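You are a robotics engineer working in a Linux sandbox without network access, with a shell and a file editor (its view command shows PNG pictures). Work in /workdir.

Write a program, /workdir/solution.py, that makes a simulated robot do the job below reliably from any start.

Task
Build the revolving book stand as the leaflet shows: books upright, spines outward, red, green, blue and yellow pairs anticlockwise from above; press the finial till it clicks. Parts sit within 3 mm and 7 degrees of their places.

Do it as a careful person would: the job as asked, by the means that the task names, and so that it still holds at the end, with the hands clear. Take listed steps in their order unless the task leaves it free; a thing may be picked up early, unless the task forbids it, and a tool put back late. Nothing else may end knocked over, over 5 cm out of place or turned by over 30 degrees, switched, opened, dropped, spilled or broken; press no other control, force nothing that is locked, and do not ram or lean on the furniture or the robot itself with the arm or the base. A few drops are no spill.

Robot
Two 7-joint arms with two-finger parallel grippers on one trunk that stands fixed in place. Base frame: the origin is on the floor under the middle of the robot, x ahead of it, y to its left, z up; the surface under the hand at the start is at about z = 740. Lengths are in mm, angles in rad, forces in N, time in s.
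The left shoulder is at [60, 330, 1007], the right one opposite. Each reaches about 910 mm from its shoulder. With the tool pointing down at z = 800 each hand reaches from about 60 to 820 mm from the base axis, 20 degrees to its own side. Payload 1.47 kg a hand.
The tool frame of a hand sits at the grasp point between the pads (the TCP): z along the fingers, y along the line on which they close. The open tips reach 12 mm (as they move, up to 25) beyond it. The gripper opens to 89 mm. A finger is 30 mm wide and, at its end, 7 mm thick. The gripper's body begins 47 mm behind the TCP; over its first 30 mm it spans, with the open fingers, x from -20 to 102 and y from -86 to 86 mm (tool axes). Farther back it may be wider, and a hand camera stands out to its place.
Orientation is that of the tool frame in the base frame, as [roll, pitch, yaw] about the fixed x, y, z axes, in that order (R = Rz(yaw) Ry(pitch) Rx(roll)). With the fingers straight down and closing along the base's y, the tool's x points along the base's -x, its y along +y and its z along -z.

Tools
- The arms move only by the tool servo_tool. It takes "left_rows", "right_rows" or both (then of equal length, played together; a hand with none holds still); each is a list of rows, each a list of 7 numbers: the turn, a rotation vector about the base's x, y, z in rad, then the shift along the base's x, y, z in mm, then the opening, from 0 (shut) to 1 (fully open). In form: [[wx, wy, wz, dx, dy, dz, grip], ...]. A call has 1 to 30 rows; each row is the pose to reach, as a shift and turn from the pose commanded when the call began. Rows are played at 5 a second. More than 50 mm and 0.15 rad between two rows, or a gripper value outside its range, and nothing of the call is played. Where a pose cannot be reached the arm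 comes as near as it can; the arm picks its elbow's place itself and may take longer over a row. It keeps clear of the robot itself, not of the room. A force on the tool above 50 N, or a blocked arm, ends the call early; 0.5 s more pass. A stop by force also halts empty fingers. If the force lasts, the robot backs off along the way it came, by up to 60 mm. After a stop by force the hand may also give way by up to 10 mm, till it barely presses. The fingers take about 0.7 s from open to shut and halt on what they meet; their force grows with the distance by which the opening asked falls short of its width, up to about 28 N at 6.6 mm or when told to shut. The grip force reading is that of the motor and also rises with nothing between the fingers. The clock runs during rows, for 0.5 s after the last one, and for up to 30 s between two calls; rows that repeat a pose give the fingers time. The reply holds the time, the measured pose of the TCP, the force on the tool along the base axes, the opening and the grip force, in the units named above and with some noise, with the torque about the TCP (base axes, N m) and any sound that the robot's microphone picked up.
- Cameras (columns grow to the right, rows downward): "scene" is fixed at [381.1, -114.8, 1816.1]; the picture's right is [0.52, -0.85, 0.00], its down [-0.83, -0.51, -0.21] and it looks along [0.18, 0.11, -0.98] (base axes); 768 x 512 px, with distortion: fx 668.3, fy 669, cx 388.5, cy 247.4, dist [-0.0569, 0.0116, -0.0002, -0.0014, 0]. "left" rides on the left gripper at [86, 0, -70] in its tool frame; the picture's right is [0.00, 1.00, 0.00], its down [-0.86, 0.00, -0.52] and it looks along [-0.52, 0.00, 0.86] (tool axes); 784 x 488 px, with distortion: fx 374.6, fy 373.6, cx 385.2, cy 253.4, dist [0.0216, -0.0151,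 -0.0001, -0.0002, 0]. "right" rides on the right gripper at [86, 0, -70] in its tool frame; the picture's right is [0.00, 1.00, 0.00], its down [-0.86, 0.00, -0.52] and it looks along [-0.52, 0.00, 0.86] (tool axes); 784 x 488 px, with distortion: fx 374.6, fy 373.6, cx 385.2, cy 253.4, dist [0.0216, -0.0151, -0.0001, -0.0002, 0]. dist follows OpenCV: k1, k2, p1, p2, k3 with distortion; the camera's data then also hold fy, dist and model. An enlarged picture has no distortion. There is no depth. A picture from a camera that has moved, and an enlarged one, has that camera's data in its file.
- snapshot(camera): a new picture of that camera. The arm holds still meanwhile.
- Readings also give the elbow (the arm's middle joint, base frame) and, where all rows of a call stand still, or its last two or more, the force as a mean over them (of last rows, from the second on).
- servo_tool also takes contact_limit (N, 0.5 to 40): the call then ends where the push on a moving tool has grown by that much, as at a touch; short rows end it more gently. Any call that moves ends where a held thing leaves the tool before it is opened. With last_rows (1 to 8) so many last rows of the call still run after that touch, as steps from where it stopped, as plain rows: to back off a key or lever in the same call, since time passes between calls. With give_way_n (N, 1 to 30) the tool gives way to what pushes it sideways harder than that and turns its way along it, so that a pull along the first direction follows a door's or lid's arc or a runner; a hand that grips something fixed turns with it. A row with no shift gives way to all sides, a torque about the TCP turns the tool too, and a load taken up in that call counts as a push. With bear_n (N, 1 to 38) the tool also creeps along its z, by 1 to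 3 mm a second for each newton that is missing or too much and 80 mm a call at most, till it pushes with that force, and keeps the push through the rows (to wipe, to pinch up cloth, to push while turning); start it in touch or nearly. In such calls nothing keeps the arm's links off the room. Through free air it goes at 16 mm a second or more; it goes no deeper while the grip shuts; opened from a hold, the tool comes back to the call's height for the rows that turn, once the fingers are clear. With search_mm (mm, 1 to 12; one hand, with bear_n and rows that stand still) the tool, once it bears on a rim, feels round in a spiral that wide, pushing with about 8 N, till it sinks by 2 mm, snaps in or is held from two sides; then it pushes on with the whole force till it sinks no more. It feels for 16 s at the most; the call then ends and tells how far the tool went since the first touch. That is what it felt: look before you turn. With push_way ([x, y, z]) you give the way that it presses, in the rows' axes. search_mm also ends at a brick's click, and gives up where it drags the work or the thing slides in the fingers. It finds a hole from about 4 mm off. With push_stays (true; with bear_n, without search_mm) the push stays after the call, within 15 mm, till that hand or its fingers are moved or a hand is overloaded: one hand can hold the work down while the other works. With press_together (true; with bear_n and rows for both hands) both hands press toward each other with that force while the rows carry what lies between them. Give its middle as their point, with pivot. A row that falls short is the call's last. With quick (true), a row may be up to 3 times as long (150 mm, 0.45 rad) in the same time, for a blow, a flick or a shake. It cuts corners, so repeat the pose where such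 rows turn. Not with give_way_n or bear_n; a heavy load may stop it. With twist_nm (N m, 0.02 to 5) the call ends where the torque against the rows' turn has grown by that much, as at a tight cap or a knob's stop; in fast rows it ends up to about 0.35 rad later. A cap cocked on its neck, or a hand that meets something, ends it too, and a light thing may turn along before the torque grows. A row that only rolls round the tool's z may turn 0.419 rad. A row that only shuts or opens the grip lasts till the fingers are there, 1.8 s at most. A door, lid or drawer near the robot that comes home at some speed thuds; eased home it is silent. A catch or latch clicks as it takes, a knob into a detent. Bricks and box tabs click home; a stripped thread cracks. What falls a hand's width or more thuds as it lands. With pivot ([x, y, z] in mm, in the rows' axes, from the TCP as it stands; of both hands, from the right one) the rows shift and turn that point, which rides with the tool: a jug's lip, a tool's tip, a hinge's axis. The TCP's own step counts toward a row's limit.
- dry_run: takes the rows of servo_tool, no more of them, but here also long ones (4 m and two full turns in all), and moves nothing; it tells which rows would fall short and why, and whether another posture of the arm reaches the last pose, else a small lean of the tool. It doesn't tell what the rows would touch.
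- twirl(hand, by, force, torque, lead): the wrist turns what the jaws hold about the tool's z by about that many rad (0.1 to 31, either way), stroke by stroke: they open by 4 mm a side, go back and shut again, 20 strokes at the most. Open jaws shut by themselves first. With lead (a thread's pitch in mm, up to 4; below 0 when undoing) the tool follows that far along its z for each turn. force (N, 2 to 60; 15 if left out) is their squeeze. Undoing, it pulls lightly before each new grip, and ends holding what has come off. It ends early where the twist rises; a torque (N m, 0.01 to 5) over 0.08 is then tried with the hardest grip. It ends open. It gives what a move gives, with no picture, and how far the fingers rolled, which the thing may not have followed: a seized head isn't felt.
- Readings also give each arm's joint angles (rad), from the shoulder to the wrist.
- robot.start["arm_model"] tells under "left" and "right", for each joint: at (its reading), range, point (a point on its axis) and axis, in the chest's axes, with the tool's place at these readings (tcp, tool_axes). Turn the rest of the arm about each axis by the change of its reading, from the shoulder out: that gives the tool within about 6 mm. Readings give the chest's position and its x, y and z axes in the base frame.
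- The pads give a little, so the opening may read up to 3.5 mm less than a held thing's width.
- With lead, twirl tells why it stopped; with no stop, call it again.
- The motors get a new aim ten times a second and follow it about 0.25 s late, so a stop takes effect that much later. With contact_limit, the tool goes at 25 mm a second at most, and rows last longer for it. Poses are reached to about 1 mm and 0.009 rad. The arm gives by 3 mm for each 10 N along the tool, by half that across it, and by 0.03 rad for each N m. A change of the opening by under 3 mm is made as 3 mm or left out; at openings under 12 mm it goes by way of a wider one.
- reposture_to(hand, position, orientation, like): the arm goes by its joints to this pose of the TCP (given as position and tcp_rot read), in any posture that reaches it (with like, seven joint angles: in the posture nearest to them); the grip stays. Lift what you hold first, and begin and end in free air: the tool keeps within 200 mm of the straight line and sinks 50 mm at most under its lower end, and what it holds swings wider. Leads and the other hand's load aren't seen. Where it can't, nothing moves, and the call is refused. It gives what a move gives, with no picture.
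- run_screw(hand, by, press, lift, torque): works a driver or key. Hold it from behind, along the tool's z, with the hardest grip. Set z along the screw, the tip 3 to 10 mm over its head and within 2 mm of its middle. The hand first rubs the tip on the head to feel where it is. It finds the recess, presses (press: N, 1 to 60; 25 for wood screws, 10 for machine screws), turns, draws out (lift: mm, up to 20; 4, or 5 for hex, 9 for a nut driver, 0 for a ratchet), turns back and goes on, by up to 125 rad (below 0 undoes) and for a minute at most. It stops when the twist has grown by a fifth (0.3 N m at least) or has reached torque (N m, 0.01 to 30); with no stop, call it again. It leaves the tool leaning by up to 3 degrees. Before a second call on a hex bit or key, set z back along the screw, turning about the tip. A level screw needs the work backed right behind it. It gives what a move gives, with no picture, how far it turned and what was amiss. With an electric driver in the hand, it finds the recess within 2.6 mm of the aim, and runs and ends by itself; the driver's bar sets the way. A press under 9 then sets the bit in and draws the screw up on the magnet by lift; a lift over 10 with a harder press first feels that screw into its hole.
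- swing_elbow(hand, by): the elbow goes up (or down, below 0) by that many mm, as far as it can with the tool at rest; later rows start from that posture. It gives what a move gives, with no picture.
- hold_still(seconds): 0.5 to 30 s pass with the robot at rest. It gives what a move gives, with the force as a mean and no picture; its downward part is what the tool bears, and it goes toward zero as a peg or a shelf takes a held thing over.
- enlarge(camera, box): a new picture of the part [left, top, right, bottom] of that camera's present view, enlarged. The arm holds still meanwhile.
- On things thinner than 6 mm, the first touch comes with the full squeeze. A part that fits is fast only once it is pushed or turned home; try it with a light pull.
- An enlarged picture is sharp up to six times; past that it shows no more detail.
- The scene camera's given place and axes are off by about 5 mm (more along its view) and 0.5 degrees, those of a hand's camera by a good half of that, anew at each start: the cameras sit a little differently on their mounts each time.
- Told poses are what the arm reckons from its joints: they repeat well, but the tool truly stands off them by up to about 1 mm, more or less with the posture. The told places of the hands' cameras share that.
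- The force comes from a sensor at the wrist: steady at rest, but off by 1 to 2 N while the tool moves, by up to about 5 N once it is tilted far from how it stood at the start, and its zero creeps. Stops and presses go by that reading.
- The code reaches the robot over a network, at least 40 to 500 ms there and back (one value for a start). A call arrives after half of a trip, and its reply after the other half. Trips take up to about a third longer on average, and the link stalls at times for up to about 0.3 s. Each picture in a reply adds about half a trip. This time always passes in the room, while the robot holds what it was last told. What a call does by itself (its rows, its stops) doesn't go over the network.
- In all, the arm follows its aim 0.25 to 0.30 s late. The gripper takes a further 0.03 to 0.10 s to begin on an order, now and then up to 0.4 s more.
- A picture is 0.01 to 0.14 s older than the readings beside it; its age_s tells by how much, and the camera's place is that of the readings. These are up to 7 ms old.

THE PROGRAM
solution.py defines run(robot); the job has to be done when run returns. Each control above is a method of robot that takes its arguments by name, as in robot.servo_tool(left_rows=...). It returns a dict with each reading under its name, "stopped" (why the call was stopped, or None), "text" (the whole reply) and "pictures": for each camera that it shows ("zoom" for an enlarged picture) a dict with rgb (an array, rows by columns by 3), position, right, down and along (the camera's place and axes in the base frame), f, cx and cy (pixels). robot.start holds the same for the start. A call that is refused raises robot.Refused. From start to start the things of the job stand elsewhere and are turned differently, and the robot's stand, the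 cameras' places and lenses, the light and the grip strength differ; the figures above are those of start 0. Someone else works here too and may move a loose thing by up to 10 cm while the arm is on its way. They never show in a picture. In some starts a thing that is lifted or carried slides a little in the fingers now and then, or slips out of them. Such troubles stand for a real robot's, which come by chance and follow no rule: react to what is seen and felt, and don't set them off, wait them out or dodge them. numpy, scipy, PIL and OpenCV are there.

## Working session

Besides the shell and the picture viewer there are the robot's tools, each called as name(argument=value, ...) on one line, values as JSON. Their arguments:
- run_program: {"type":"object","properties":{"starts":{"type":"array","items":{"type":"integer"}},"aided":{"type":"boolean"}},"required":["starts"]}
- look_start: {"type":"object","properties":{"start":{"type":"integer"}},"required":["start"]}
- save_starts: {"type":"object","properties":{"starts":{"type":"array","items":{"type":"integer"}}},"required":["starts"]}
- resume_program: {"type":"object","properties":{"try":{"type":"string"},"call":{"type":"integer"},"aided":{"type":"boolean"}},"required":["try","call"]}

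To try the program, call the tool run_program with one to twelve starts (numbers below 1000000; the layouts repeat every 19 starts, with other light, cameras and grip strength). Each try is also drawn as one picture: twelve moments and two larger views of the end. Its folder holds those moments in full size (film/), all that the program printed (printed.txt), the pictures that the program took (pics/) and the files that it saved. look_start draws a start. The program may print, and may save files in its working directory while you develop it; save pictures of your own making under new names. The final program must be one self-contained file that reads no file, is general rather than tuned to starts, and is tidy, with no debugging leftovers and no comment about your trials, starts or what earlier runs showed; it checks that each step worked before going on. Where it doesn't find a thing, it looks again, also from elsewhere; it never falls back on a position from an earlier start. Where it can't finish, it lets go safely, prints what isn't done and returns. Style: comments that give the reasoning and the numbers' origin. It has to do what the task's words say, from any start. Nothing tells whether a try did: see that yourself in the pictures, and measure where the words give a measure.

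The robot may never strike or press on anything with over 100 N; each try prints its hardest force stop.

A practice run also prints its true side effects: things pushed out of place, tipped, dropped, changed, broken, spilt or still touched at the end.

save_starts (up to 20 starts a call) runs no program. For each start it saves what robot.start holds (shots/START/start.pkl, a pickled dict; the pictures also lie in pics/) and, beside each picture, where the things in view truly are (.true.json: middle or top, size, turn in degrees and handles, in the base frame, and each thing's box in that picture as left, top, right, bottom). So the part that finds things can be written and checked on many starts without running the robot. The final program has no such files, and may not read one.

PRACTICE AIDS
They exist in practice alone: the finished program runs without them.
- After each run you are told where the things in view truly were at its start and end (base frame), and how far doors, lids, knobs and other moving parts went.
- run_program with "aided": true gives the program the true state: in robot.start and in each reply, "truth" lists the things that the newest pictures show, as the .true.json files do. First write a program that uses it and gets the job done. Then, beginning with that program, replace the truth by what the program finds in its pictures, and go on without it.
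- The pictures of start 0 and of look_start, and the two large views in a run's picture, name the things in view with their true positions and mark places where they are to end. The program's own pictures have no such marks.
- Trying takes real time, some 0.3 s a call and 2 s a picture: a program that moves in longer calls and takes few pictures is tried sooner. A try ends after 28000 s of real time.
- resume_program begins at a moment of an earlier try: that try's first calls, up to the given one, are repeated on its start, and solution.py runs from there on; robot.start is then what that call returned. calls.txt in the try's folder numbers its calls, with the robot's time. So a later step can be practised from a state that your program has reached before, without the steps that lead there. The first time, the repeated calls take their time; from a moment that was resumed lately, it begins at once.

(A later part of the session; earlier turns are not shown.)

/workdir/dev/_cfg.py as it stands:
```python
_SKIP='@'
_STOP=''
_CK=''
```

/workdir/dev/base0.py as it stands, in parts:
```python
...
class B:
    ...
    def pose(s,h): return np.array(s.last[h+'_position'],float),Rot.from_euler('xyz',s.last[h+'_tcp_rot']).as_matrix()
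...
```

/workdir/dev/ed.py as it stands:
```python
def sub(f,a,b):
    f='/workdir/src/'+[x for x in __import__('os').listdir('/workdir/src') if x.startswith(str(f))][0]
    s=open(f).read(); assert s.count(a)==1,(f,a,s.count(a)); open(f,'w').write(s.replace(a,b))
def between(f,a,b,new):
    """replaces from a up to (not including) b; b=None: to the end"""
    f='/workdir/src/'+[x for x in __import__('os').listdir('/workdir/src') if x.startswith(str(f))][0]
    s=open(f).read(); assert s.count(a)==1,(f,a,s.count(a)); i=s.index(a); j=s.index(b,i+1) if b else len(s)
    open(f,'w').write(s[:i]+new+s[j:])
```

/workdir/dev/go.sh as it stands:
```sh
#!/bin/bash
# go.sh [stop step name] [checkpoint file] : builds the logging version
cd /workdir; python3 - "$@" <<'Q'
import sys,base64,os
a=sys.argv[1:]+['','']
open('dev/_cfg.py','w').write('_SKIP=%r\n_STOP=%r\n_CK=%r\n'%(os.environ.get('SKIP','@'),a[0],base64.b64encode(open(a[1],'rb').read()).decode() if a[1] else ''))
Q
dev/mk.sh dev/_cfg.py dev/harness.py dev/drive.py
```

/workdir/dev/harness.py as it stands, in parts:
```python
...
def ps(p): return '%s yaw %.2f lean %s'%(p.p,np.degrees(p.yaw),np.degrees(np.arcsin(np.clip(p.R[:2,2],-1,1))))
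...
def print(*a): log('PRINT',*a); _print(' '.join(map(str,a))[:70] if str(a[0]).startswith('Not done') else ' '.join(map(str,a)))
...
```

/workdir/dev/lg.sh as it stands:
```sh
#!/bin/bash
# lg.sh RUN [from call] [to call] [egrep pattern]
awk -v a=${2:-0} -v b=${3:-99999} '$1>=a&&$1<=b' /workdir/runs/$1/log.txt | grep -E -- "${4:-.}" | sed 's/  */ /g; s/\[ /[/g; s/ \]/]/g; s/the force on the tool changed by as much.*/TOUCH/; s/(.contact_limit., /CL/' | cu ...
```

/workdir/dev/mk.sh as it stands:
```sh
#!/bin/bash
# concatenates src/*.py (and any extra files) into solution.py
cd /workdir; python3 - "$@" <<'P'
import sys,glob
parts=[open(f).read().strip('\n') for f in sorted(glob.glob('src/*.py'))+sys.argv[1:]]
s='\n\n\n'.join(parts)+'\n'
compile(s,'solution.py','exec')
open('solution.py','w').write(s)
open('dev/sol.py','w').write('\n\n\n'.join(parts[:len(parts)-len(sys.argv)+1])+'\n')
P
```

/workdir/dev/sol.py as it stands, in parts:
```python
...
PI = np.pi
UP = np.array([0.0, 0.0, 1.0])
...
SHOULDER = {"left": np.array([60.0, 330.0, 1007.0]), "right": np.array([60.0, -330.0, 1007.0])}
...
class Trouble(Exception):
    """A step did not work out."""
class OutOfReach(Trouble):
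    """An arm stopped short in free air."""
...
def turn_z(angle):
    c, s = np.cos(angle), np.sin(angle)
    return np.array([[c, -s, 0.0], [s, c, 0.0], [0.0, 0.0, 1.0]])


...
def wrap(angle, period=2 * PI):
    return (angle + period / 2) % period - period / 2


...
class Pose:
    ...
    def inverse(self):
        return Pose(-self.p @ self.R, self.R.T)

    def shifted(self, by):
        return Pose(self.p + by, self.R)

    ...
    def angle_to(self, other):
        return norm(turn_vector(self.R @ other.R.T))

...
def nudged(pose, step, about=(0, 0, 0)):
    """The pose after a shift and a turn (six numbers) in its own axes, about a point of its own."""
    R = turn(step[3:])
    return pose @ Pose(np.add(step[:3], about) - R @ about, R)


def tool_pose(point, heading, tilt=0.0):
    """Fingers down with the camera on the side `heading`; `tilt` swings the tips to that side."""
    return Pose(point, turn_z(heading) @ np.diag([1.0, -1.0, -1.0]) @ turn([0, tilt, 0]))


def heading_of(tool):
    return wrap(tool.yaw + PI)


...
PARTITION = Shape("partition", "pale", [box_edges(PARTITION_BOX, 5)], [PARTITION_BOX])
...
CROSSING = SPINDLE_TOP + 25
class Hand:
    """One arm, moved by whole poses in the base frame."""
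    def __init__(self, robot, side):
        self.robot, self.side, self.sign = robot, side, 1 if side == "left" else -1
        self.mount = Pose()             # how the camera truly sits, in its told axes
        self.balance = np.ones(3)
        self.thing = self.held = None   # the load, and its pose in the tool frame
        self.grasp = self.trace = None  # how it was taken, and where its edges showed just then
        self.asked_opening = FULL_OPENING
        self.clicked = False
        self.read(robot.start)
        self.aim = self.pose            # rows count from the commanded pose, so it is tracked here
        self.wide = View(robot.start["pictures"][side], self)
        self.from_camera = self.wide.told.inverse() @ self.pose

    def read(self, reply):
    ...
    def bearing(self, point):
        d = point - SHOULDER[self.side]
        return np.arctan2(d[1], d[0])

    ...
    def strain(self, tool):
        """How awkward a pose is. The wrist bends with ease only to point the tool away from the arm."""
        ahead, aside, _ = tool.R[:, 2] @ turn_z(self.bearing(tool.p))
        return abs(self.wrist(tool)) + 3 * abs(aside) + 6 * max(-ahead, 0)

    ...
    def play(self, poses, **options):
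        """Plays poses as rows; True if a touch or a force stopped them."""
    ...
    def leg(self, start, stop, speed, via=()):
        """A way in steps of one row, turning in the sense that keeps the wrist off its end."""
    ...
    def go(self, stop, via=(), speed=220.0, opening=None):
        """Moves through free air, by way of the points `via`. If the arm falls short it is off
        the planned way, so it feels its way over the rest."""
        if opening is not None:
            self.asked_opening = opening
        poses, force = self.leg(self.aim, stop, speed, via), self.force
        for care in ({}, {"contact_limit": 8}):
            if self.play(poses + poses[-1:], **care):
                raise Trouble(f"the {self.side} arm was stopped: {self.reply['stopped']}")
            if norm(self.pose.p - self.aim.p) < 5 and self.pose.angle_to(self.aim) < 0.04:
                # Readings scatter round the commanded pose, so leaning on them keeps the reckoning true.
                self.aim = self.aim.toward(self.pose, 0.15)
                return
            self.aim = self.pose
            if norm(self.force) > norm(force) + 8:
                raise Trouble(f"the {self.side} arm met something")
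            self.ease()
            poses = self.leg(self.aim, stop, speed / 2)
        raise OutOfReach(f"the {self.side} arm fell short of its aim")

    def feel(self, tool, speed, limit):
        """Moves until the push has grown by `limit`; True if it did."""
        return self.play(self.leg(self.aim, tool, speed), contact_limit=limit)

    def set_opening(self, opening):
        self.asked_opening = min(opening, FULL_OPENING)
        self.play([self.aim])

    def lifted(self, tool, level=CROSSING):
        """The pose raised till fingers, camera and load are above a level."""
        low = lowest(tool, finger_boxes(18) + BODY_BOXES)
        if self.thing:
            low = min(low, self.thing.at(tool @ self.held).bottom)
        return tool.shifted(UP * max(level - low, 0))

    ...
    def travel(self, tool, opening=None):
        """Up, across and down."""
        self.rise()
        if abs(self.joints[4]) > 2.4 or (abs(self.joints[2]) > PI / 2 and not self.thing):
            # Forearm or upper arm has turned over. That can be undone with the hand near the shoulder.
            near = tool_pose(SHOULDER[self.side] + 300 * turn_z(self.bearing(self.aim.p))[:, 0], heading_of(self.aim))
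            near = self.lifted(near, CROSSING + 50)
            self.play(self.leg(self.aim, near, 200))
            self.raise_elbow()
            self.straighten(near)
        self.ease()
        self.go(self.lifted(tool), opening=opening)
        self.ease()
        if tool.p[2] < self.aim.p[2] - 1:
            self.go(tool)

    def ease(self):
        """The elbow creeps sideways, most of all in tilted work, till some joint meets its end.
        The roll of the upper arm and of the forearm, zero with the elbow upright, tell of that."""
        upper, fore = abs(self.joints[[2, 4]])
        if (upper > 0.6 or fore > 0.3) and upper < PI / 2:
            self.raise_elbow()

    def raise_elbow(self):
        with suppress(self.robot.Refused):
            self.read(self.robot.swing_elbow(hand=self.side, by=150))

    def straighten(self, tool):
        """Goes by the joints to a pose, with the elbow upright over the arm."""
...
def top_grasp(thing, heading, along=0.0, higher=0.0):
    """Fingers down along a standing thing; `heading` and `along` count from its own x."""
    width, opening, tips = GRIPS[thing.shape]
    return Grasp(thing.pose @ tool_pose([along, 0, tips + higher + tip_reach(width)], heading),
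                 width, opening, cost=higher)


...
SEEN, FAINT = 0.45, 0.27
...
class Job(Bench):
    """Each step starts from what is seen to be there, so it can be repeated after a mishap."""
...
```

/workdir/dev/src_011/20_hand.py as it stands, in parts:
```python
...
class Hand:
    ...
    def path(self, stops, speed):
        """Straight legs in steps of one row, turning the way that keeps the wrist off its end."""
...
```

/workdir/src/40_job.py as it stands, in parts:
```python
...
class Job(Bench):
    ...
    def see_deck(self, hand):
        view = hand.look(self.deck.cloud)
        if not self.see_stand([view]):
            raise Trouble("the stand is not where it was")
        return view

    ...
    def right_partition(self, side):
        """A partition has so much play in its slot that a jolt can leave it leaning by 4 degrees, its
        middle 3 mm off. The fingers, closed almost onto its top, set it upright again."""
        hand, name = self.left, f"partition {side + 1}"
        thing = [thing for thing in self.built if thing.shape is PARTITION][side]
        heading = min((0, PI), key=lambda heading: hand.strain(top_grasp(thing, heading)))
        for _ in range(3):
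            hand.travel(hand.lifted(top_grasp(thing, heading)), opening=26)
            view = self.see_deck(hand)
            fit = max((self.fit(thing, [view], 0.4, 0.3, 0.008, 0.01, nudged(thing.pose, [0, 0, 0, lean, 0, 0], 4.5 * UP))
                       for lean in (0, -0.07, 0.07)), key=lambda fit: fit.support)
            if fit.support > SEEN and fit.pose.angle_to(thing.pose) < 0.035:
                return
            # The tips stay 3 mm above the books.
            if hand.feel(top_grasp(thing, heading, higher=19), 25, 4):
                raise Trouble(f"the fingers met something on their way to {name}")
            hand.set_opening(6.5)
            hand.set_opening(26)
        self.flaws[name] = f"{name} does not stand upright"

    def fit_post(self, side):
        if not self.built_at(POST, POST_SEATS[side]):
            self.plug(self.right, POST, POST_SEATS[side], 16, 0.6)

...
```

```bash
cd /workdir && cat > dev/x_flip.py <<'E'
def run(robot):
    h=Hand(robot,'left') if 'left' in robot.start.get('pictures',{}) else None
    if h is None:
        robot.start['pictures']=robot.snapshot(camera='left')['pictures']; h=Hand(robot,'left')
    h.asked_opening=h.opening
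    np.set_printoptions(precision=2,suppress=True)
    print(h.joints,h.pose.p,h.pose.R[:,2],heading_of(h.pose),h.bearing(h.pose.p))
    for dz in (0,40,80):
      for hd in (heading_of(h.pose),h.bearing(h.pose.p)):
        tool=tool_pose(h.pose.p+UP*dz,hd); b=h.bearing(tool.p)
        like=[-b,0,0,2,0,1,wrap(hd-b)]
        try:
            h.read(robot.reposture_to(hand='left',position=tool.p.tolist(),like=[float(a) for a in like],orientation=Rotation.from_matrix(tool.R).as_euler('xyz').tolist()))
            print(dz,hd,'ok',h.joints,h.pose.p,h.reply['text'][:200]); return
        except robot.Refused as e: print(dz,hd,e)
E
dev/mk.sh dev/x_flip.py; W=200 dev/lg.sh 040_start137 0 9999 'fell short'; for r in 040_start138 040_start140 041_start149 041_start155; do grep -B4 " rep 1" runs/$r/log.txt | grep -v "fit#\|STEP" | tail -5 | sed 's/  */ /g' | cut -c1-150; echo; done
```

```text
417 642 PRINT post 4, attempt 1: the right arm fell short of its aim
456 684 PRINT post 4, attempt 2: the right arm fell short of its aim
484 727 PRINT post 4, attempt 3: the right arm fell short of its aim
550 820 PRINT post 4, attempt 5: the right arm fell short of its aim
1326 2035 PRINT the finial, attempt 1: the left arm fell short of its aim
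865 1261 . l ser 1 [0. 0. 0.] -> [465.0, -105.1, 905.4] F [-1.1, 0.2, 0.2] o 49.90 j357 [ 1.51 0.75 -2.3 ] 
866 1262 . l ser 3 [ 0. 0. 75.6] -> [465.2, -104.8, 981.0] F [-1.0, 0.3, 0.3] o 49.90 j357 [ 1.62 0.8 -2.14] 
867 1266 . l ser 11 [-200.6 215.4 26.3] -> [264.9, 110.9, 1007.8] F [-1.2, 0.3, 0.2] o 49.90 j357 [ 2.72 -0.27 -0.43] 
868 1267 . l swi 1 [0 0 0] -> [264.5, 110.5, 1008.1] F [-1.4, 0.5, 0.5] o 49.90 j357 [ 2.81 -0.21 -0.49] 
869 1271 . l rep 1 [0 0 0] -> [264.6, 110.2, 1007.3] F [-1.3, 0.4, 0.3] o 49.90 j357 [-0.01 -0.01 -0.69] 

324 494 . l ser 4 [ 0. 0. 30.] -> [519.8, 341.2, 812.0] F [-1.7, 0.7, -1.6] o 60.50 j357 [ 2.81 3.05 -3.05] 
325 497 . l ser 5 [ 0. 0. 133.3] -> [520.2, 340.8, 945.6] F [-1.7, 0.9, -1.6] o 60.50 j357 [ 1.25 2.49 -1.88] 
326 499 . l ser 8 [-158.8 -3. 61.5] -> [360.4, 338.6, 1006.3] F [0.4, 0.6, 0.4] o 60.50 j357 [ 0.67 0.5 -0.54] 
327 501 . l swi 1 [0 0 0] -> [360.9, 338.4, 1006.3] F [0.0, 0.3, 0.6] o 60.50 j357 [ 0.36 0.24 -0.27] 
328 502 . l rep 1 [0 0 0] -> [360.1, 335.7, 1006.8] F [0.2, 0.0, 0.6] o 60.50 j357 [ 0. 0. -0.02] 

--
157 278 RESTOCK missing [] 3 post [ 381. -246. 751.] 0; post [ 381. -302. 751.] 0; post [ 381. -190. 751.] -0; post [ 381. -358. 751.] 0; blue book [ 
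158 294 . r ser 6 [-191.8 77.5 -62.9] -> [337.9, -442.5, 1007.3] F [0.1, -0.2, 0.3] o 0.00 j357 [-0.72 -0.55 -1.32] 
159 295 . r swi 1 [0 0 0] -> [338.2, -442.3, 1007.2] F [-0.2, -0.5, 0.3] o 0.00 j357 [-0.16 -0.1 -1.78] 
160 296 . r rep 1 [0 0 0] -> [338.1, -442.3, 1007.1] F [0.1, -0.5, 0.2] o 0.00 j357 [-0.02 -0.01 -1.87] 

--
151 274 . r ser 14 [ 214. 498.6 -103.8] -> [514.6, -72.2, 957.4] F [0.1, -0.1, 0.0] o 48.40 j357 [1.7 0.67 1.74] 
153 276 . r ser 6 [-193.4 -110.1 50.6] -> [321.3, -181.8, 1007.6] F [0.1, 0.1, -0.3] o 48.40 j357 [0.77 0.6 1.58] 
154 278 . r swi 1 [0 0 0] -> [320.8, -181.5, 1006.8] F [0.2, 0.1, 0.0] o 48.40 j357 [0.3 0.18 2.02] 
155 279 . r rep 1 [0 0 0] -> [320.8, -181.0, 1007.1] F [0.1, 0.0, 0.2] o 48.40 j357 [0.03 0.02 2.19] 
```

resume_program(try="041_start156", call=829)

```text
start 156: the program ran to its end; ended at 1320 s after 2 calls; force stops 0; side effects: none; picture: runs/042_start156/film.png
truly, at the start (base frame, mm): weighted foot middle [490.0, -143.0, 818.0], turned -19.0 degrees; bearing ring middle [468.0, 72.0, 752.0], turned -146.0 degrees; lower deck middle [515.0, 195.0, 795.0], turned -92.0 degrees; top deck middle [349.0, 200.0, 759.0], turned -92.0 degrees; partition middle [298.0, 54.0, 792.0], turned -92.0 degrees; turned post middle [330.0, -291.0, 799.0], turned -90.0 degrees; miniature book middle [505.0, -346.0, 783.0], turned -87.0 degrees; miniature book middle [584.0, -463.0, 775.0], turned 162.0 degrees; partition middle [340.0, 53.0, 792.0], turned -92.0 degrees; turned post middle [330.0, -347.0, 799.0], turned -90.0 degrees; miniature book middle [413.0, -288.0, 783.0], turned -94.0 degrees; miniature book middle [352.0, -539.0, 775.0], turned -153.0 degrees; partition middle [382.0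, 51.0, 792.0], turned -92.0 degrees; turned post middle [330.0, -403.0, 799.0], turned -90.0 degrees; miniature book middle [413.0, -462.0, 783.0], turned -88.0 degrees; miniature book middle [505.0, -288.0, 783.0], turned -92.0 degrees
truly, at the end (base frame, mm): weighted foot middle [467.0, -124.0, 818.0], turned -21.0 degrees; lower deck middle [467.0, -123.0, 813.0], turned -88.0 degrees; top deck middle [467.0, -124.0, 873.0], turned -88.0 degrees; turned post middle [399.0, -61.0, 821.0], turned 48.0 degrees; miniature book middle [422.0, -133.0, 816.0], turned -88.0 degrees; miniature book middle [423.0, -164.0, 816.0], turned -88.0 degrees; partition middle [478.0, -80.0, 815.0], turned 92.0 degrees; turned post middle [404.0, -191.0, 821.0], turned 137.0 degrees; partition middle [423.0, -112.0, 815.0], turned 2.0 degrees; turned post middle [529.0, -56.0, 821.0], turned -65.0 degrees; miniature book middle [509.0, -82.0, 816.0], turned 92.0 degrees; turned post middle [534.0, -186.0, 821.0], turned 47.0 degrees; miniature book middle [457.0, -79.0, 816.0], turned -178.0 degrees; miniature book middle [425.0, -80.0, 816.0], turned -178.0 degrees; finial middle [467.0, -124.0, 901.0], turned 160.0 degrees; book stand leaflet middle [757.0, -205.0, 873.0], turned -80.0 degrees
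[ 0.96  1.06 -0.79  0.49 -2.37 -1.45  2.79] [ 465.7 -119.2  968.4] [ 0.15 -0.23 -0.96] -0.9744386083102619 -0.836237461963027
0 -0.9744386083102619 ok [ 0.86  0.47 -0.04  1.4   0.02  1.27 -0.15] [ 465.6 -119.4  967.9] clock: 1320.3
left_position: [465.6, -119.4, 967.9]
left_tcp_rot: [3.136, 0.002, -0.974]
left_ft_force: [-0.1, -1.1, -1.1]
left_moment: [0.16, -0.03, 0.02]
left_opening: 49.5
left_grasp_force: 0.1
lef
```

```bash
cd /workdir && cat dev/ed.py && python3 - <<'E'
import sys; sys.path.insert(0,'dev')
from ed import *
sub('20','''        if abs(self.joints[4]) > 2.4 or (abs(self.joints[2]) > PI / 2 and not self.thing):
            # Forearm or upper arm has turned over. That can be undone with the hand near the shoulder.
            near = tool_pose(SHOULDER[self.side] + 300 * turn_z(self.bearing(self.aim.p))[:, 0], heading_of(self.aim))
            near = self.lifted(near, CROSSING + 50)
            self.play(self.leg(self.aim, near, 200))
            self.raise_elbow()
            self.straighten(near)
        self.ease()
''','''        upper, fore, bend = self.joints[[2, 4, 5]]
        if self.stuck or abs(fore) > 2.4 or (not self.thing and (abs(upper) > PI / 2 or bend < 0)):
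            self.untangle()
        self.ease()
''')
sub('20','''    def ease(self):
''','''    def untangle(self):
        """An arm that has turned over, or whose wrist is bent backward, soon meets a joint's end.
        Near the shoulder every posture is in reach, and there is room to change it."""
        near = tool_pose(SHOULDER[self.side] + 300 * turn_z(self.bearing(self.aim.p))[:, 0], heading_of(self.aim))
        near, self.stuck = self.lifted(near, CROSSING + 50), False
        self.play(self.leg(self.aim, near, 200))
        self.aim = self.pose
        self.raise_elbow()
        self.straighten(near)

    def ease(self):
''')
sub('20','''        raise OutOfReach(f"the {self.side} arm fell''','''        self.stuck = True
        raise OutOfReach(f"the {self.side} arm fell''')
sub('20','self.clicked = False\n        self.read','self.clicked = self.stuck = False\n        self.read')
between('40','        for _ in range(3):\n            hand.travel(hand.lifted(top_grasp','    def fit_post(','''        beyond = np.zeros(3)
        for tries_left in range(4, -1, -1):
            hand.travel(hand.lifted(top_grasp(thing, heading)), opening=26)
            view = self.see_deck(hand)
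            fit = max((self.fit(thing, [view], 0.4, 0.3, 0.008, 0.01, nudged(thing.pose, [0, 0, 0, lean, 0, 0], 4.5 * UP))
                       for lean in (0, -0.07, 0.07)), key=lambda fit: fit.support)
            if fit.support > SEEN and fit.pose.angle_to(thing.pose) < 0.035:
                return
            if tries_left:
                # It falls back unless its top gets right over its foot, so each try takes it 1 mm further.
                beyond -= thing.pose.R[:, 1] * np.sign(thing.pose.R[:, 1] @ fit.pose.R[:, 2])
                # The tips stay 3 mm above the books.
                if hand.feel(top_grasp(thing, heading, higher=19).shifted(beyond), 25, 4):
                    raise Trouble(f"the fingers met something on their way to {name}")
                hand.set_opening(6.5)
                hand.set_opening(26)
        self.flaws[name] = f"{name} does not stand upright"

''')
E
echo "Hand.stuck=False" >> dev/drive.py; sed -n '/def right_partition/,/def refit_posts/p' src/40_job.py | tail -12; dev/go.sh "" runs/041_start156/ck_796.pkl
```

```text
def sub(f,a,b):
    f='/workdir/src/'+[x for x in __import__('os').listdir('/workdir/src') if x.startswith(str(f))][0]
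    s=open(f).read(); assert s.count(a)==1,(f,a,s.count(a)); open(f,'w').write(s.replace(a,b))
def between(f,a,b,new):
    """replaces from a up to (not including) b; b=None: to the end"""
    f='/workdir/src/'+[x for x in __import__('os').listdir('/workdir/src') if x.startswith(str(f))][0]
    s=open(f).read(); assert s.count(a)==1,(f,a,s.count(a)); i=s.index(a); j=s.index(b,i+1) if b else len(s)
    open(f,'w').write(s[:i]+new+s[j:])
                # The tips stay 3 mm above the books.
                if hand.feel(top_grasp(thing, heading, higher=19).shifted(beyond), 25, 4):
                    raise Trouble(f"the fingers met something on their way to {name}")
                hand.set_opening(6.5)
                hand.set_opening(26)
        self.flaws[name] = f"{name} does not stand upright"

    def fit_post(self, side):
        if not self.built_at(POST, POST_SEATS[side]):
            self.plug(self.right, POST, POST_SEATS[side], 16, 0.6)

    def refit_posts(self):
```

resume_program(try="041_start156", call=796)

```text
start 156: the program ran to its end; ended at 1349 s after 53 calls; force stops 0; side effects: none; picture: runs/043_start156/film.png
truly, at the start (base frame, mm): weighted foot middle [490.0, -143.0, 818.0], turned -19.0 degrees; bearing ring middle [468.0, 72.0, 752.0], turned -146.0 degrees; lower deck middle [515.0, 195.0, 795.0], turned -92.0 degrees; top deck middle [349.0, 200.0, 759.0], turned -92.0 degrees; partition middle [298.0, 54.0, 792.0], turned -92.0 degrees; turned post middle [330.0, -291.0, 799.0], turned -90.0 degrees; miniature book middle [505.0, -346.0, 783.0], turned -87.0 degrees; miniature book middle [584.0, -463.0, 775.0], turned 162.0 degrees; partition middle [340.0, 53.0, 792.0], turned -92.0 degrees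; turned post middle [330.0, -347.0, 799.0], turned -90.0 degrees; miniature book middle [413.0, -288.0, 783.0], turned -94.0 degrees; miniature book middle [352.0, -539.0, 775.0], turned -153.0 degrees; partition middle [382.0, 51.0, 792.0], turned -92.0 degrees; turned post middle [330.0, -403.0, 799.0], turned -90.0 degrees; miniature book middle [413.0, -462.0, 783.0], turned -88.0 degrees; miniature book middle [505.0, -288.0, 783.0], turned -92.0 degrees
truly, at the end (base frame, mm): weighted foot middle [467.0, -124.0, 818.0], turned -21.0 degrees; bearing ring middle [467.0, -124.0, 762.0], turned -137.0 degrees; lower deck middle [467.0, -123.0, 813.0], turned -88.0 degrees; top deck middle [467.0, -124.0, 873.0], turned -88.0 degrees; turned post middle [399.0, -61.0, 821.0], turned 48.0 degrees; miniature book middle [422.0, -133.0, 816.0], turned -88.0 degrees; miniature book middle [423.0, -164.0, 816.0], turned -88.0 degrees; partition middle [478.0, -80.0, 815.0], turned 92.0 degrees; turned post middle [404.0, -192.0, 821.0], turned 137.0 degrees; partition middle [423.0, -112.0, 815.0], turned 2.0 degrees; turned post middle [529.0, -56.0, 821.0], turned -65.0 degrees; miniature book middle [509.0, -82.0, 816.0], turned 92.0 degrees; miniature book middle [511.0, -114.0, 816.0], turned 92.0 degrees; partition middle [511.0, -135.0, 815.0], turned 2.0 degrees; miniature book middle [457.0, -79.0, 816.0], turned -178.0 degrees; miniature book middle [425.0, -80.0, 816.0], turned -178.0 degrees
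```

```bash
cd /workdir && W=170 dev/lg.sh 043_start156 822 850 | grep -v "fit#" | head -32; dev/go.sh "the top deck" runs/041_start149/ck_768.pkl
```

```text
822 1304 . l ser 6 [0. 0. -7.9] CL5) -> [465.5, -104.0, 902.6] F [0.8, -1.6, -0.3] o 22.00 j357 [-0.18 -1.13 0.41] {'stopped': "stopped in row 6 (left hand): TOUCH
822 1304 LOWER finial None [466.29 -124.35 889.43] 889.00
823 1305 . l ser 1 [0. 0. 0.] -> [465.1, -104.9, 902.7] F [0.5, -1.5, -1.0] o 49.50 j357 [-0.19 -1.14 0.42] 
824 1306 . l ser 3 [0. 0. 78.4] -> [466.0, -104.1, 981.1] F [0.3, -2.0, -1.2] o 49.50 j357 [-0.2 -1.22 0.57] 
825 1310 . l ser 11 [-200.9 215.2 26.] -> [264.5, 110.5, 1007.0] F [-0.2, -0.7, -1.0] o 49.50 j357 [0.75 -3.05 2.32] 
826 1311 . l swi 1 [0 0 0] -> [264.4, 110.5, 1007.0] F [0.0, -1.1, -0.6] o 49.50 j357 [0.75 -3.06 2.32] 
827 1315 . l rep 1 [0 0 0] -> [264.7, 111.1, 1006.9] F [-0.1, -1.1, -1.3] o 49.50 j357 [-0.01 -0.01 -0.71] 
828 1318 . l ser 9 [201.2 -235.1 -41.] -> [466.2, -124.0, 965.5] F [-0.4, -1.2, -1.4] o 49.50 j357 [0.05 -0.03 0.02] 
829 1318 SEE_FINIAL 1.00
830 1319 . l ser 1 [0. 0. 0.] -> [465.9, -123.8, 966.0] F [-0.3, -1.2, -0.9] o 0.00 j357 [0.05 -0.03 0.02] 
831 1321 . l ser 4 [0. 0. -18.] CL4) -> [466.0, -124.1, 947.4] F [-0.1, -0.8, -0.9] o 0.00 j357 [0.05 -0.03 0.02] 
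832 1324 . l ser 11 [0. 0. -14.] CL4) -> [466.3, -124.4, 941.5] F [-0.1, -1.2, 0.0] o 0.00 j357 [0.05 -0.03 0.02] {'stopped': "stopped in row 9 (left hand): TOUCH
833 1325 . l ser 3 [0. 0. -2.] -> [466.4, -124.5, 941.4] F [-0.7, -0.2, 2.4] o 0.00 j357 [0.05 -0.03 0.02] 
834 1326 . l ser 3 [-0.1 0.2 -2.] -> [466.3, -124.5, 941.4] F [-0.5, -0.3, 4.1] o 0.00 j357 [0.05 -0.03 0.02] 
835 1328 . l ser 3 [-0. 0.1 -2.] -> [466.3, -124.6, 941.4] F [-1.1, 0.2, 6.6] o 0.00 j357 [0.05 -0.03 0.02] 
836 1329 . l ser 3 [-0.1 0.2 -2.] -> [466.5, -124.7, 941.4] F [-2.0, 1.7, 9.8] o 0.00 j357 [0.05 -0.03 0.02] 
837 1330 . l ser 3 [-0.3 0.4 -2.] -> [466.4, -124.6, 941.3] F [-1.6, 1.3, 11.4] o 0.00 j357 [0.05 -0.03 0.02] 
838 1332 . l ser 3 [-0.2 0.4 -2.] -> [466.4, -124.5, 941.3] F [-2.3, 1.2, 13.8] o 0.00 j357 [0.05 -0.03 0.02] 
839 1333 . l ser 3 [-0.3 0.4 -2.] -> [466.3, -124.3, 941.2] F [-1.7, 0.6, 15.9] o 0.00 j357 [0.05 -0.03 0.02] 
840 1335 . l ser 3 [-0.2 0.3 -2.] -> [466.5, -124.5, 941.2] F [-2.1, 1.3, 18.6] o 0.00 j357 [0.05 -0.03 0.02] 
841 1336 . l ser 3 [-0.3 0.4 -2.] -> [466.9, -124.9, 940.9] F [-2.1, 1.2, 20.7] o 0.00 j357 [0.05 -0.03 0.02] 
842 1337 . l ser 3 [-0.3 0.4 -2.] -> [467.0, -124.9, 940.7] F [-1.3, 0.7, 22.1] o 0.00 j357 [0.05 -0.03 0.02] 
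843 1339 . l ser 3 [-0.1 0.3 -2.] -> [466.3, -124.2, 939.9] F [-2.8, 2.4, 24.9] o 0.00 j357 [0.05 -0.03 0.02] {'heard': 'snap'}
844 1340 . l ser 5 [1.9 -3.1 46.4] -> [465.6, -124.4, 965.7] F [-0.1, -1.0, -1.3] o 0.00 j357 [0.06 -0.03 0.02] 
845 1342 . l ser 2 [0. -0. 0.1] -> [465.7, -124.3, 965.6] F [-0.2, -0.8, -1.3] o 50.40 j357 [0.06 -0.03 0.02] 
846 1342 SEE_FINIAL 1.00
847 1346 . l ser 18 [-165.9 694.3 94.1] -> [299.6, 570.7, 1059.5] F [0.1, -0.8, -0.6] o 50.40 j357 [-0.68 -0.4 -0.38] 
848 1348 . l swi 1 [0 0 0] -> [300.1, 570.0, 1059.9] F [-0.3, -1.0, -1.0] o 50.40 j357 [-0.36 -0.18 -0.6] 
849 1349 . r ser 2 [0.1 -0. 0.1] -> [299.7, -570.2, 1059.8] F [1.0, 0.1, 1.3] o 12.30 j357 [-0.2 -0.09 -0.69] 
```

resume_program(try="041_start149", call=768)

```text
start 149: the program ran to its end; ended at 1145 s after 17 calls; force stops 0; side effects: none; picture: runs/044_start149/film.png
truly, at the start (base frame, mm): weighted foot middle [476.0, -55.0, 818.0], turned -173.0 degrees; bearing ring middle [598.0, 49.0, 744.0], turned -99.0 degrees; lower deck middle [569.0, 294.0, 795.0], turned -90.0 degrees; top deck middle [403.0, 294.0, 759.0], turned -90.0 degrees; partition middle [357.0, 146.0, 792.0], turned -90.0 degrees; turned post middle [380.0, -191.0, 799.0], turned -90.0 degrees; miniature book middle [555.0, -246.0, 783.0], turned -87.0 degrees; miniature book middle [435.0, -311.0, 783.0], turned 92.0 degrees; partition middle [399.0, 146.0, 792.0], turned -90.0 degrees; turned post middle [380.0, -247.0, 799.0], turned -90.0 degrees; miniature book middle [463.0, -188.0, 783.0], turned -94.0 degrees; miniature book middle [491.0, -422.0, 775.0], turned -63.0 degrees; partition middle [441.0, 146.0, 792.0], turned -90.0 degrees; turned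 post middle [380.0, -303.0, 799.0], turned -90.0 degrees; miniature book middle [543.0, -355.0, 783.0], turned 162.0 degrees; miniature book middle [539.0, -191.0, 783.0], turned -79.0 degrees
truly, at the end (base frame, mm): weighted foot middle [485.0, -41.0, 818.0], turned -171.0 degrees; bearing ring middle [484.0, -40.0, 762.0], turned -90.0 degrees; lower deck middle [485.0, -40.0, 813.0], turned -85.0 degrees; top deck middle [403.0, 294.0, 759.0], turned -90.0 degrees; partition middle [475.0, -85.0, 815.0], turned -85.0 degrees; turned post middle [415.0, 19.0, 821.0], turned 28.0 degrees; miniature book middle [444.0, -83.0, 816.0], turned -86.0 degrees; miniature book middle [441.0, -51.0, 816.0], turned -85.0 degrees; partition middle [441.0, -31.0, 815.0], turned 5.0 degrees; turned post middle [555.0, -100.0, 821.0], turned -108.0 degrees; miniature book middle [496.0, -84.0, 816.0], turned 4.0 degrees; miniature book middle [528.0, -82.0, 816.0], turned 4.0 degrees; partition middle [530.0, -50.0, 815.0], turned 5.0 degrees; turned post middle [426.0, -110.0, 821.0], turned 162.0 degrees; miniature book middle [529.0, -28.0, 816.0], turned 94.0 degrees; miniature book middle [527.0, 3.0, 816.0], turned 94.0 degrees
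```

```bash
cd /workdir && W=170 dev/lg.sh 044_start149 768 790 | head -42
```

```text
768 0 STEP checking partition 3
769 1123 . l ser 13 [-54.9 -35.6 0.1] -> [438.8, -30.0, 946.0] F [0.9, -0.5, -0.3] o 26.00 j357 [0.45 -0.1 0.91] 
770 1123 fit#0 lower deck [0] s=0.85 [484.06 -39.71 767.13] yaw 4.60 lean [-0.04 0.33] step [-0.11 0.78 0.56] [-0.45 0.06 0.21]
770 1123 fit#1 partition [0] s=0.71 [439.09 -28.19 772.85] yaw -174.88 lean [1.37 -0.78] step [-1.11 -0.61 -0.21] [-1.22 -1.3 0.53]
770 1123 fit#2 partition [0] s=0.86 [439.11 -29.39 772.9] yaw -175.41 lean [1.2 -3.7] step [-0.73 0.05 -0.16] [-0.1 -0.91 -0.01]
770 1123 fit#3 partition [0] s=0.39 [439.09 -30.56 773.31] yaw -174.72 lean [-1.39 4.74] step [0.86 0.12 0.21] [0.5 0.99 0.69]
771 1127 . l ser 14 [-0.2 2. -66.4] CL4) -> [438.6, -27.8, 879.4] F [1.1, -0.2, -0.4] o 26.00 j357 [0.43 -0.14 0.93] 
772 1128 . l ser 1 [0. 0. 0.] -> [438.6, -27.7, 879.3] F [0.9, -0.2, -0.8] o 6.00 j357 [0.43 -0.14 0.94] 
773 1129 . l ser 1 [0. 0. 0.] -> [438.6, -27.7, 879.3] F [0.8, -0.3, -0.6] o 26.00 j357 [0.43 -0.14 0.94] 
774 1130 . l ser 3 [0. 0. 66.4] -> [438.7, -28.4, 946.1] F [0.8, -1.3, -0.8] o 26.00 j357 [0.44 -0.09 0.91] 
775 1131 . l ser 2 [0.1 -1.1 0.] -> [439.6, -28.8, 945.9] F [1.0, -0.8, -0.8] o 26.00 j357 [0.44 -0.09 0.91] 
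776 1131 fit#4 lower deck [1] s=0.73 [484.76 -40.09 767.67] yaw 4.60 lean [-0.1 0.23] step [0.6 -0.51 0.54] [0.09 -0.07 0.01]
776 1131 fit#5 partition [1] s=0.57 [439.77 -29.67 773.55] yaw -174.22 lean [-0.05 -0.38] step [-0.01 0.01 -0.] [-0.62 0. 1.17]
776 1131 fit#6 partition [1] s=0.45 [439.71 -29.58 773.59] yaw -175.55 lean [0.24 -3.91] step [0.05 -0.14 0.01] [-0.15 -0. -0.16]
776 1131 fit#7 partition [1] s=0.82 [439.95 -29.9 773.33] yaw -175.51 lean [0.69 2.56] step [-0.92 0.8 -0.22] [-1.75 -0.98 -0.1]
777 1135 . l ser 14 [0.5 -0.5 -65.9] CL4) -> [439.2, -30.0, 879.9] F [0.6, -0.8, -0.8] o 26.00 j357 [0.42 -0.15 0.94] 
778 1136 . l ser 1 [0. 0. 0.] -> [439.4, -30.0, 880.2] F [0.7, -0.7, -0.7] o 6.00 j357 [0.42 -0.15 0.94] 
779 1138 . l ser 1 [0. 0. 0.] -> [439.4, -30.0, 880.1] F [0.8, -0.7, -0.9] o 26.00 j357 [0.42 -0.15 0.94] 
780 1139 . l ser 3 [0. 0. 65.9] -> [439.7, -29.4, 945.9] F [0.6, -0.4, -0.6] o 26.00 j357 [0.43 -0.1 0.91] 
781 1140 . l ser 2 [-0. -0.1 0.1] -> [439.5, -29.6, 945.9] F [0.6, -0.5, -0.5] o 26.00 j357 [0.43 -0.1 0.91] 
782 1140 fit#8 lower deck [2] s=0.85 [484.8 -40.16 767.57] yaw 4.52 lean [-0.07 0.46] step [0.08 0.11 -0.1] [-0.23 0.05 -0.09]
782 1140 fit#9 partition [2] s=0.93 [439.85 -29.32 773.28] yaw -175.55 lean [1. -0.37] step [-0.82 -0.1 -0.16] [-0.91 -1. -0.06]
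782 1140 fit#10 partition [2] s=0.52 [439.62 -28.9 773.5] yaw -175.61 lean [0.35 -3.93] step [0.1 -0.62 -0.] [-0.4 -0.07 -0.13]
782 1140 fit#11 partition [2] s=0.46 [439.83 -31.68 773.48] yaw -175.09 lean [-0.23 4.18] step [0.05 1.46 -0.06] [-0.3 -0.13 0.39]
782 1140 STEP checking partition 4
783 1144 . l ser 13 [35.1 -54.6 0.] -> [474.8, -84.1, 945.8] F [1.2, -0.5, -0.1] o 26.00 j357 [0.65 -0.3 -0.52] 
784 1145 . l swi 1 [0 0 0] -> [475.1, -83.7, 946.2] F [0.9, -0.3, -1.0] o 26.00 j357 [0.4 -0.17 -0.6] 
785 1145 fit#12 lower deck [3] s=0.69 [484.16 -40.23 767.49] yaw 4.59 lean [-0.07 0.41] step [-0.65 -0.06 -0.08] [0.05 -0. 0.07]
785 1145 fit#13 partition [3] s=0.89 [474.61 -85.07 773.85] yaw 94.44 lean [0.06 0.42] step [0.02 -0.5 0.06] [0.13 0. -0.15]
785 1145 fit#14 partition [3] s=0.24 [475.49 -84.86 773.84] yaw 94.52 lean [-3.75 0.03] step [0.1 -1.21 -0.04] [0.31 -0.08 -0.1]
785 1145 fit#15 partition [3] s=0.43 [473.58 -85.05 773.84] yaw 94.34 lean [3.97 0.66] step [0.07 0.29 0.02] [0.03 -0.07 -0.22]
```

```bash
cd /workdir && cat > dev/x_part.py <<'E'
def _rp(self, side):
    if side!=2: return
    hand=self.left
    thing = [thing for thing in self.built if thing.shape is PARTITION][side]
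    heading = min((0, PI), key=lambda heading: hand.strain(top_grasp(thing, heading)))
    for off,op in [(0,0),(3,6.5),(1,0),(-3,6.5),(-1,0),(3,6.5),(-1.5,0),(-3,6.5),(1.5,0),(3,6.5),(0,0),(None,None)]:
        hand.travel(hand.lifted(top_grasp(thing, heading)), opening=26)
        view = self.see_deck(hand)
        fit = max((self.fit(thing, [view], 0.4, 0.3, 0.008, 0.01, nudged(thing.pose, [0, 0, 0, lean, 0, 0], 4.5 * UP))
                   for lean in (0, -0.07, 0.07)), key=lambda fit: fit.support)
        print('%.2f'%fit.support,ps(thing.pose.inverse()@fit.pose),'deck %.1f'%np.degrees(self.deck.pose.yaw),'next',off,op)
        if off is None: break
        hand.feel(top_grasp(thing, heading, higher=19).shifted(off*thing.pose.R[:,1]), 25, 4)
        hand.set_opening(op); print('   F',hand.force,hand.opening)
        hand.set_opening(26)
Job.right_partition=_rp
E
dev/go.sh "the top deck" runs/041_start149/ck_768.pkl; dev/mk.sh dev/_cfg.py dev/harness.py dev/drive.py dev/x_part.py
```

```text
(no output)
```

resume_program(try="041_start149", call=768)

```text
start 149: the program ran to its end; ended at 1219 s after 68 calls; force stops 0; side effects: none; picture: runs/045_start149/film.png
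truly, at the start (base frame, mm): weighted foot middle [476.0, -55.0, 818.0], turned -173.0 degrees; bearing ring middle [598.0, 49.0, 744.0], turned -99.0 degrees; lower deck middle [569.0, 294.0, 795.0], turned -90.0 degrees; top deck middle [403.0, 294.0, 759.0], turned -90.0 degrees; partition middle [357.0, 146.0, 792.0], turned -90.0 degrees; turned post middle [380.0, -191.0, 799.0], turned -90.0 degrees; miniature book middle [555.0, -246.0, 783.0], turned -87.0 degrees; miniature book middle [435.0, -311.0, 783.0], turned 92.0 degrees; partition middle [399.0, 146.0, 792.0], turned -90.0 degrees; turned post middle [380.0, -247.0, 799.0], turned -90.0 degrees; miniature book middle [463.0, -188.0, 783.0], turned -94.0 degrees; miniature book middle [491.0, -422.0, 775.0], turned -63.0 degrees; partition middle [441.0, 146.0, 792.0], turned -90.0 degrees; turned post middle [380.0, -303.0, 799.0], turned -90.0 degrees; miniature book middle [543.0, -355.0, 783.0], turned 162.0 degrees; miniature book middle [539.0, -191.0, 783.0], turned -79.0 degrees
truly, at the end (base frame, mm): weighted foot middle [485.0, -41.0, 818.0], turned -171.0 degrees; lower deck middle [485.0, -40.0, 813.0], turned -85.0 degrees; top deck middle [403.0, 294.0, 759.0], turned -90.0 degrees; partition middle [475.0, -85.0, 815.0], turned -86.0 degrees; turned post middle [415.0, 19.0, 821.0], turned 28.0 degrees; miniature book middle [444.0, -83.0, 816.0], turned -86.0 degrees; miniature book middle [441.0, -51.0, 816.0], turned -85.0 degrees; partition middle [440.0, -33.0, 816.0], turned 5.0 degrees; miniature book middle [496.0, -84.0, 816.0], turned 4.0 degrees; miniature book middle [528.0, -82.0, 816.0], turned 4.0 degrees; partition middle [530.0, -50.0, 815.0], turned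 5.0 degrees; turned post middle [426.0, -110.0, 821.0], turned 161.0 degrees; miniature book middle [529.0, -28.0, 816.0], turned 94.0 degrees; miniature book middle [527.0, 3.0, 816.0], turned 94.0 degrees; partition middle [495.0, 5.0, 815.0], turned 95.0 degrees; turned post middle [545.0, 30.0, 821.0], turned -63.0 degrees
0.90 [-0.02 -0.36 -0.14] yaw -0.09 lean [-0.83  3.96] deck 4.8 next 0 0
   F [ 0.9 -0.9 -0.4] 4.8
0.94 [-0.03 -0.16 -0.11] yaw 0.04 lean [-0.58  4.07] deck 4.4 next 3 6.5
   F [ 0.8 -0.4 -0.7] 6.0
0.98 [-0.03 -1.33 -0.09] yaw 0.06 lean [-0.68  1.12] deck 4.5 next 1 0
   F [ 1.  -1.1 -0.4] 4.8
0.93 [-0.02 -0.25 -0.06] yaw -0.16 lean [-0.68  4.44] deck 4.4 next -3 6.5
   F [ 1.2 -0.1 -0.4] 6.0
0.77 [-0.09  0.04 -0.16] yaw -0.33 lean [-0.64 -2.25] deck 4.5 next -1 0
   F [ 0.8 -0.7  0.4] 4.8
0.80 [-0.04 -0.54 -0.07] yaw -0.04 lean [-0.67 -1.21] deck 4.6 next 3 6.5
   F [ 0.5 -0.5 -0.4] 6.0
0.98 [-0.03 -1.35 -0.1 ] yaw 0.08 lean [-0.65  1.14] deck 4.5 next -1.5 0
   F [ 0.9  0.  -0.4] 5.2
0.82 [-0.1  -0.03 -0.16] yaw -0.38 lean [-0.61 -2.24] deck 4.5 next -3 6.5
   F [ 0.7 -0.6 -0.1] 6.0
0.84 [-0.09  0.   -0.16] yaw -0.39 lean [-0.6  -2.25] deck 4.5 next 1.5 0
   F [ 1.  -1.  -0.1] 4.8
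0.98 [-0.02 -1.33 -0.1 ] yaw -0.09 lean [-0.64  1.11] deck 4.5 next 3 6.5
   F [ 0.5 -1.   0. ] 6.0
0.87 [ 0.03 -0.82 -0.1 ] yaw 0.08 lean [-0.65  3.16] deck 4.6 next 0 0
   F [ 1.  -0.3 -0.1] 4.8
0.90 [-0.03 -0.19 -0.13] yaw 0.23 lean [-0.59  3.72] deck 4.1 next None None
```

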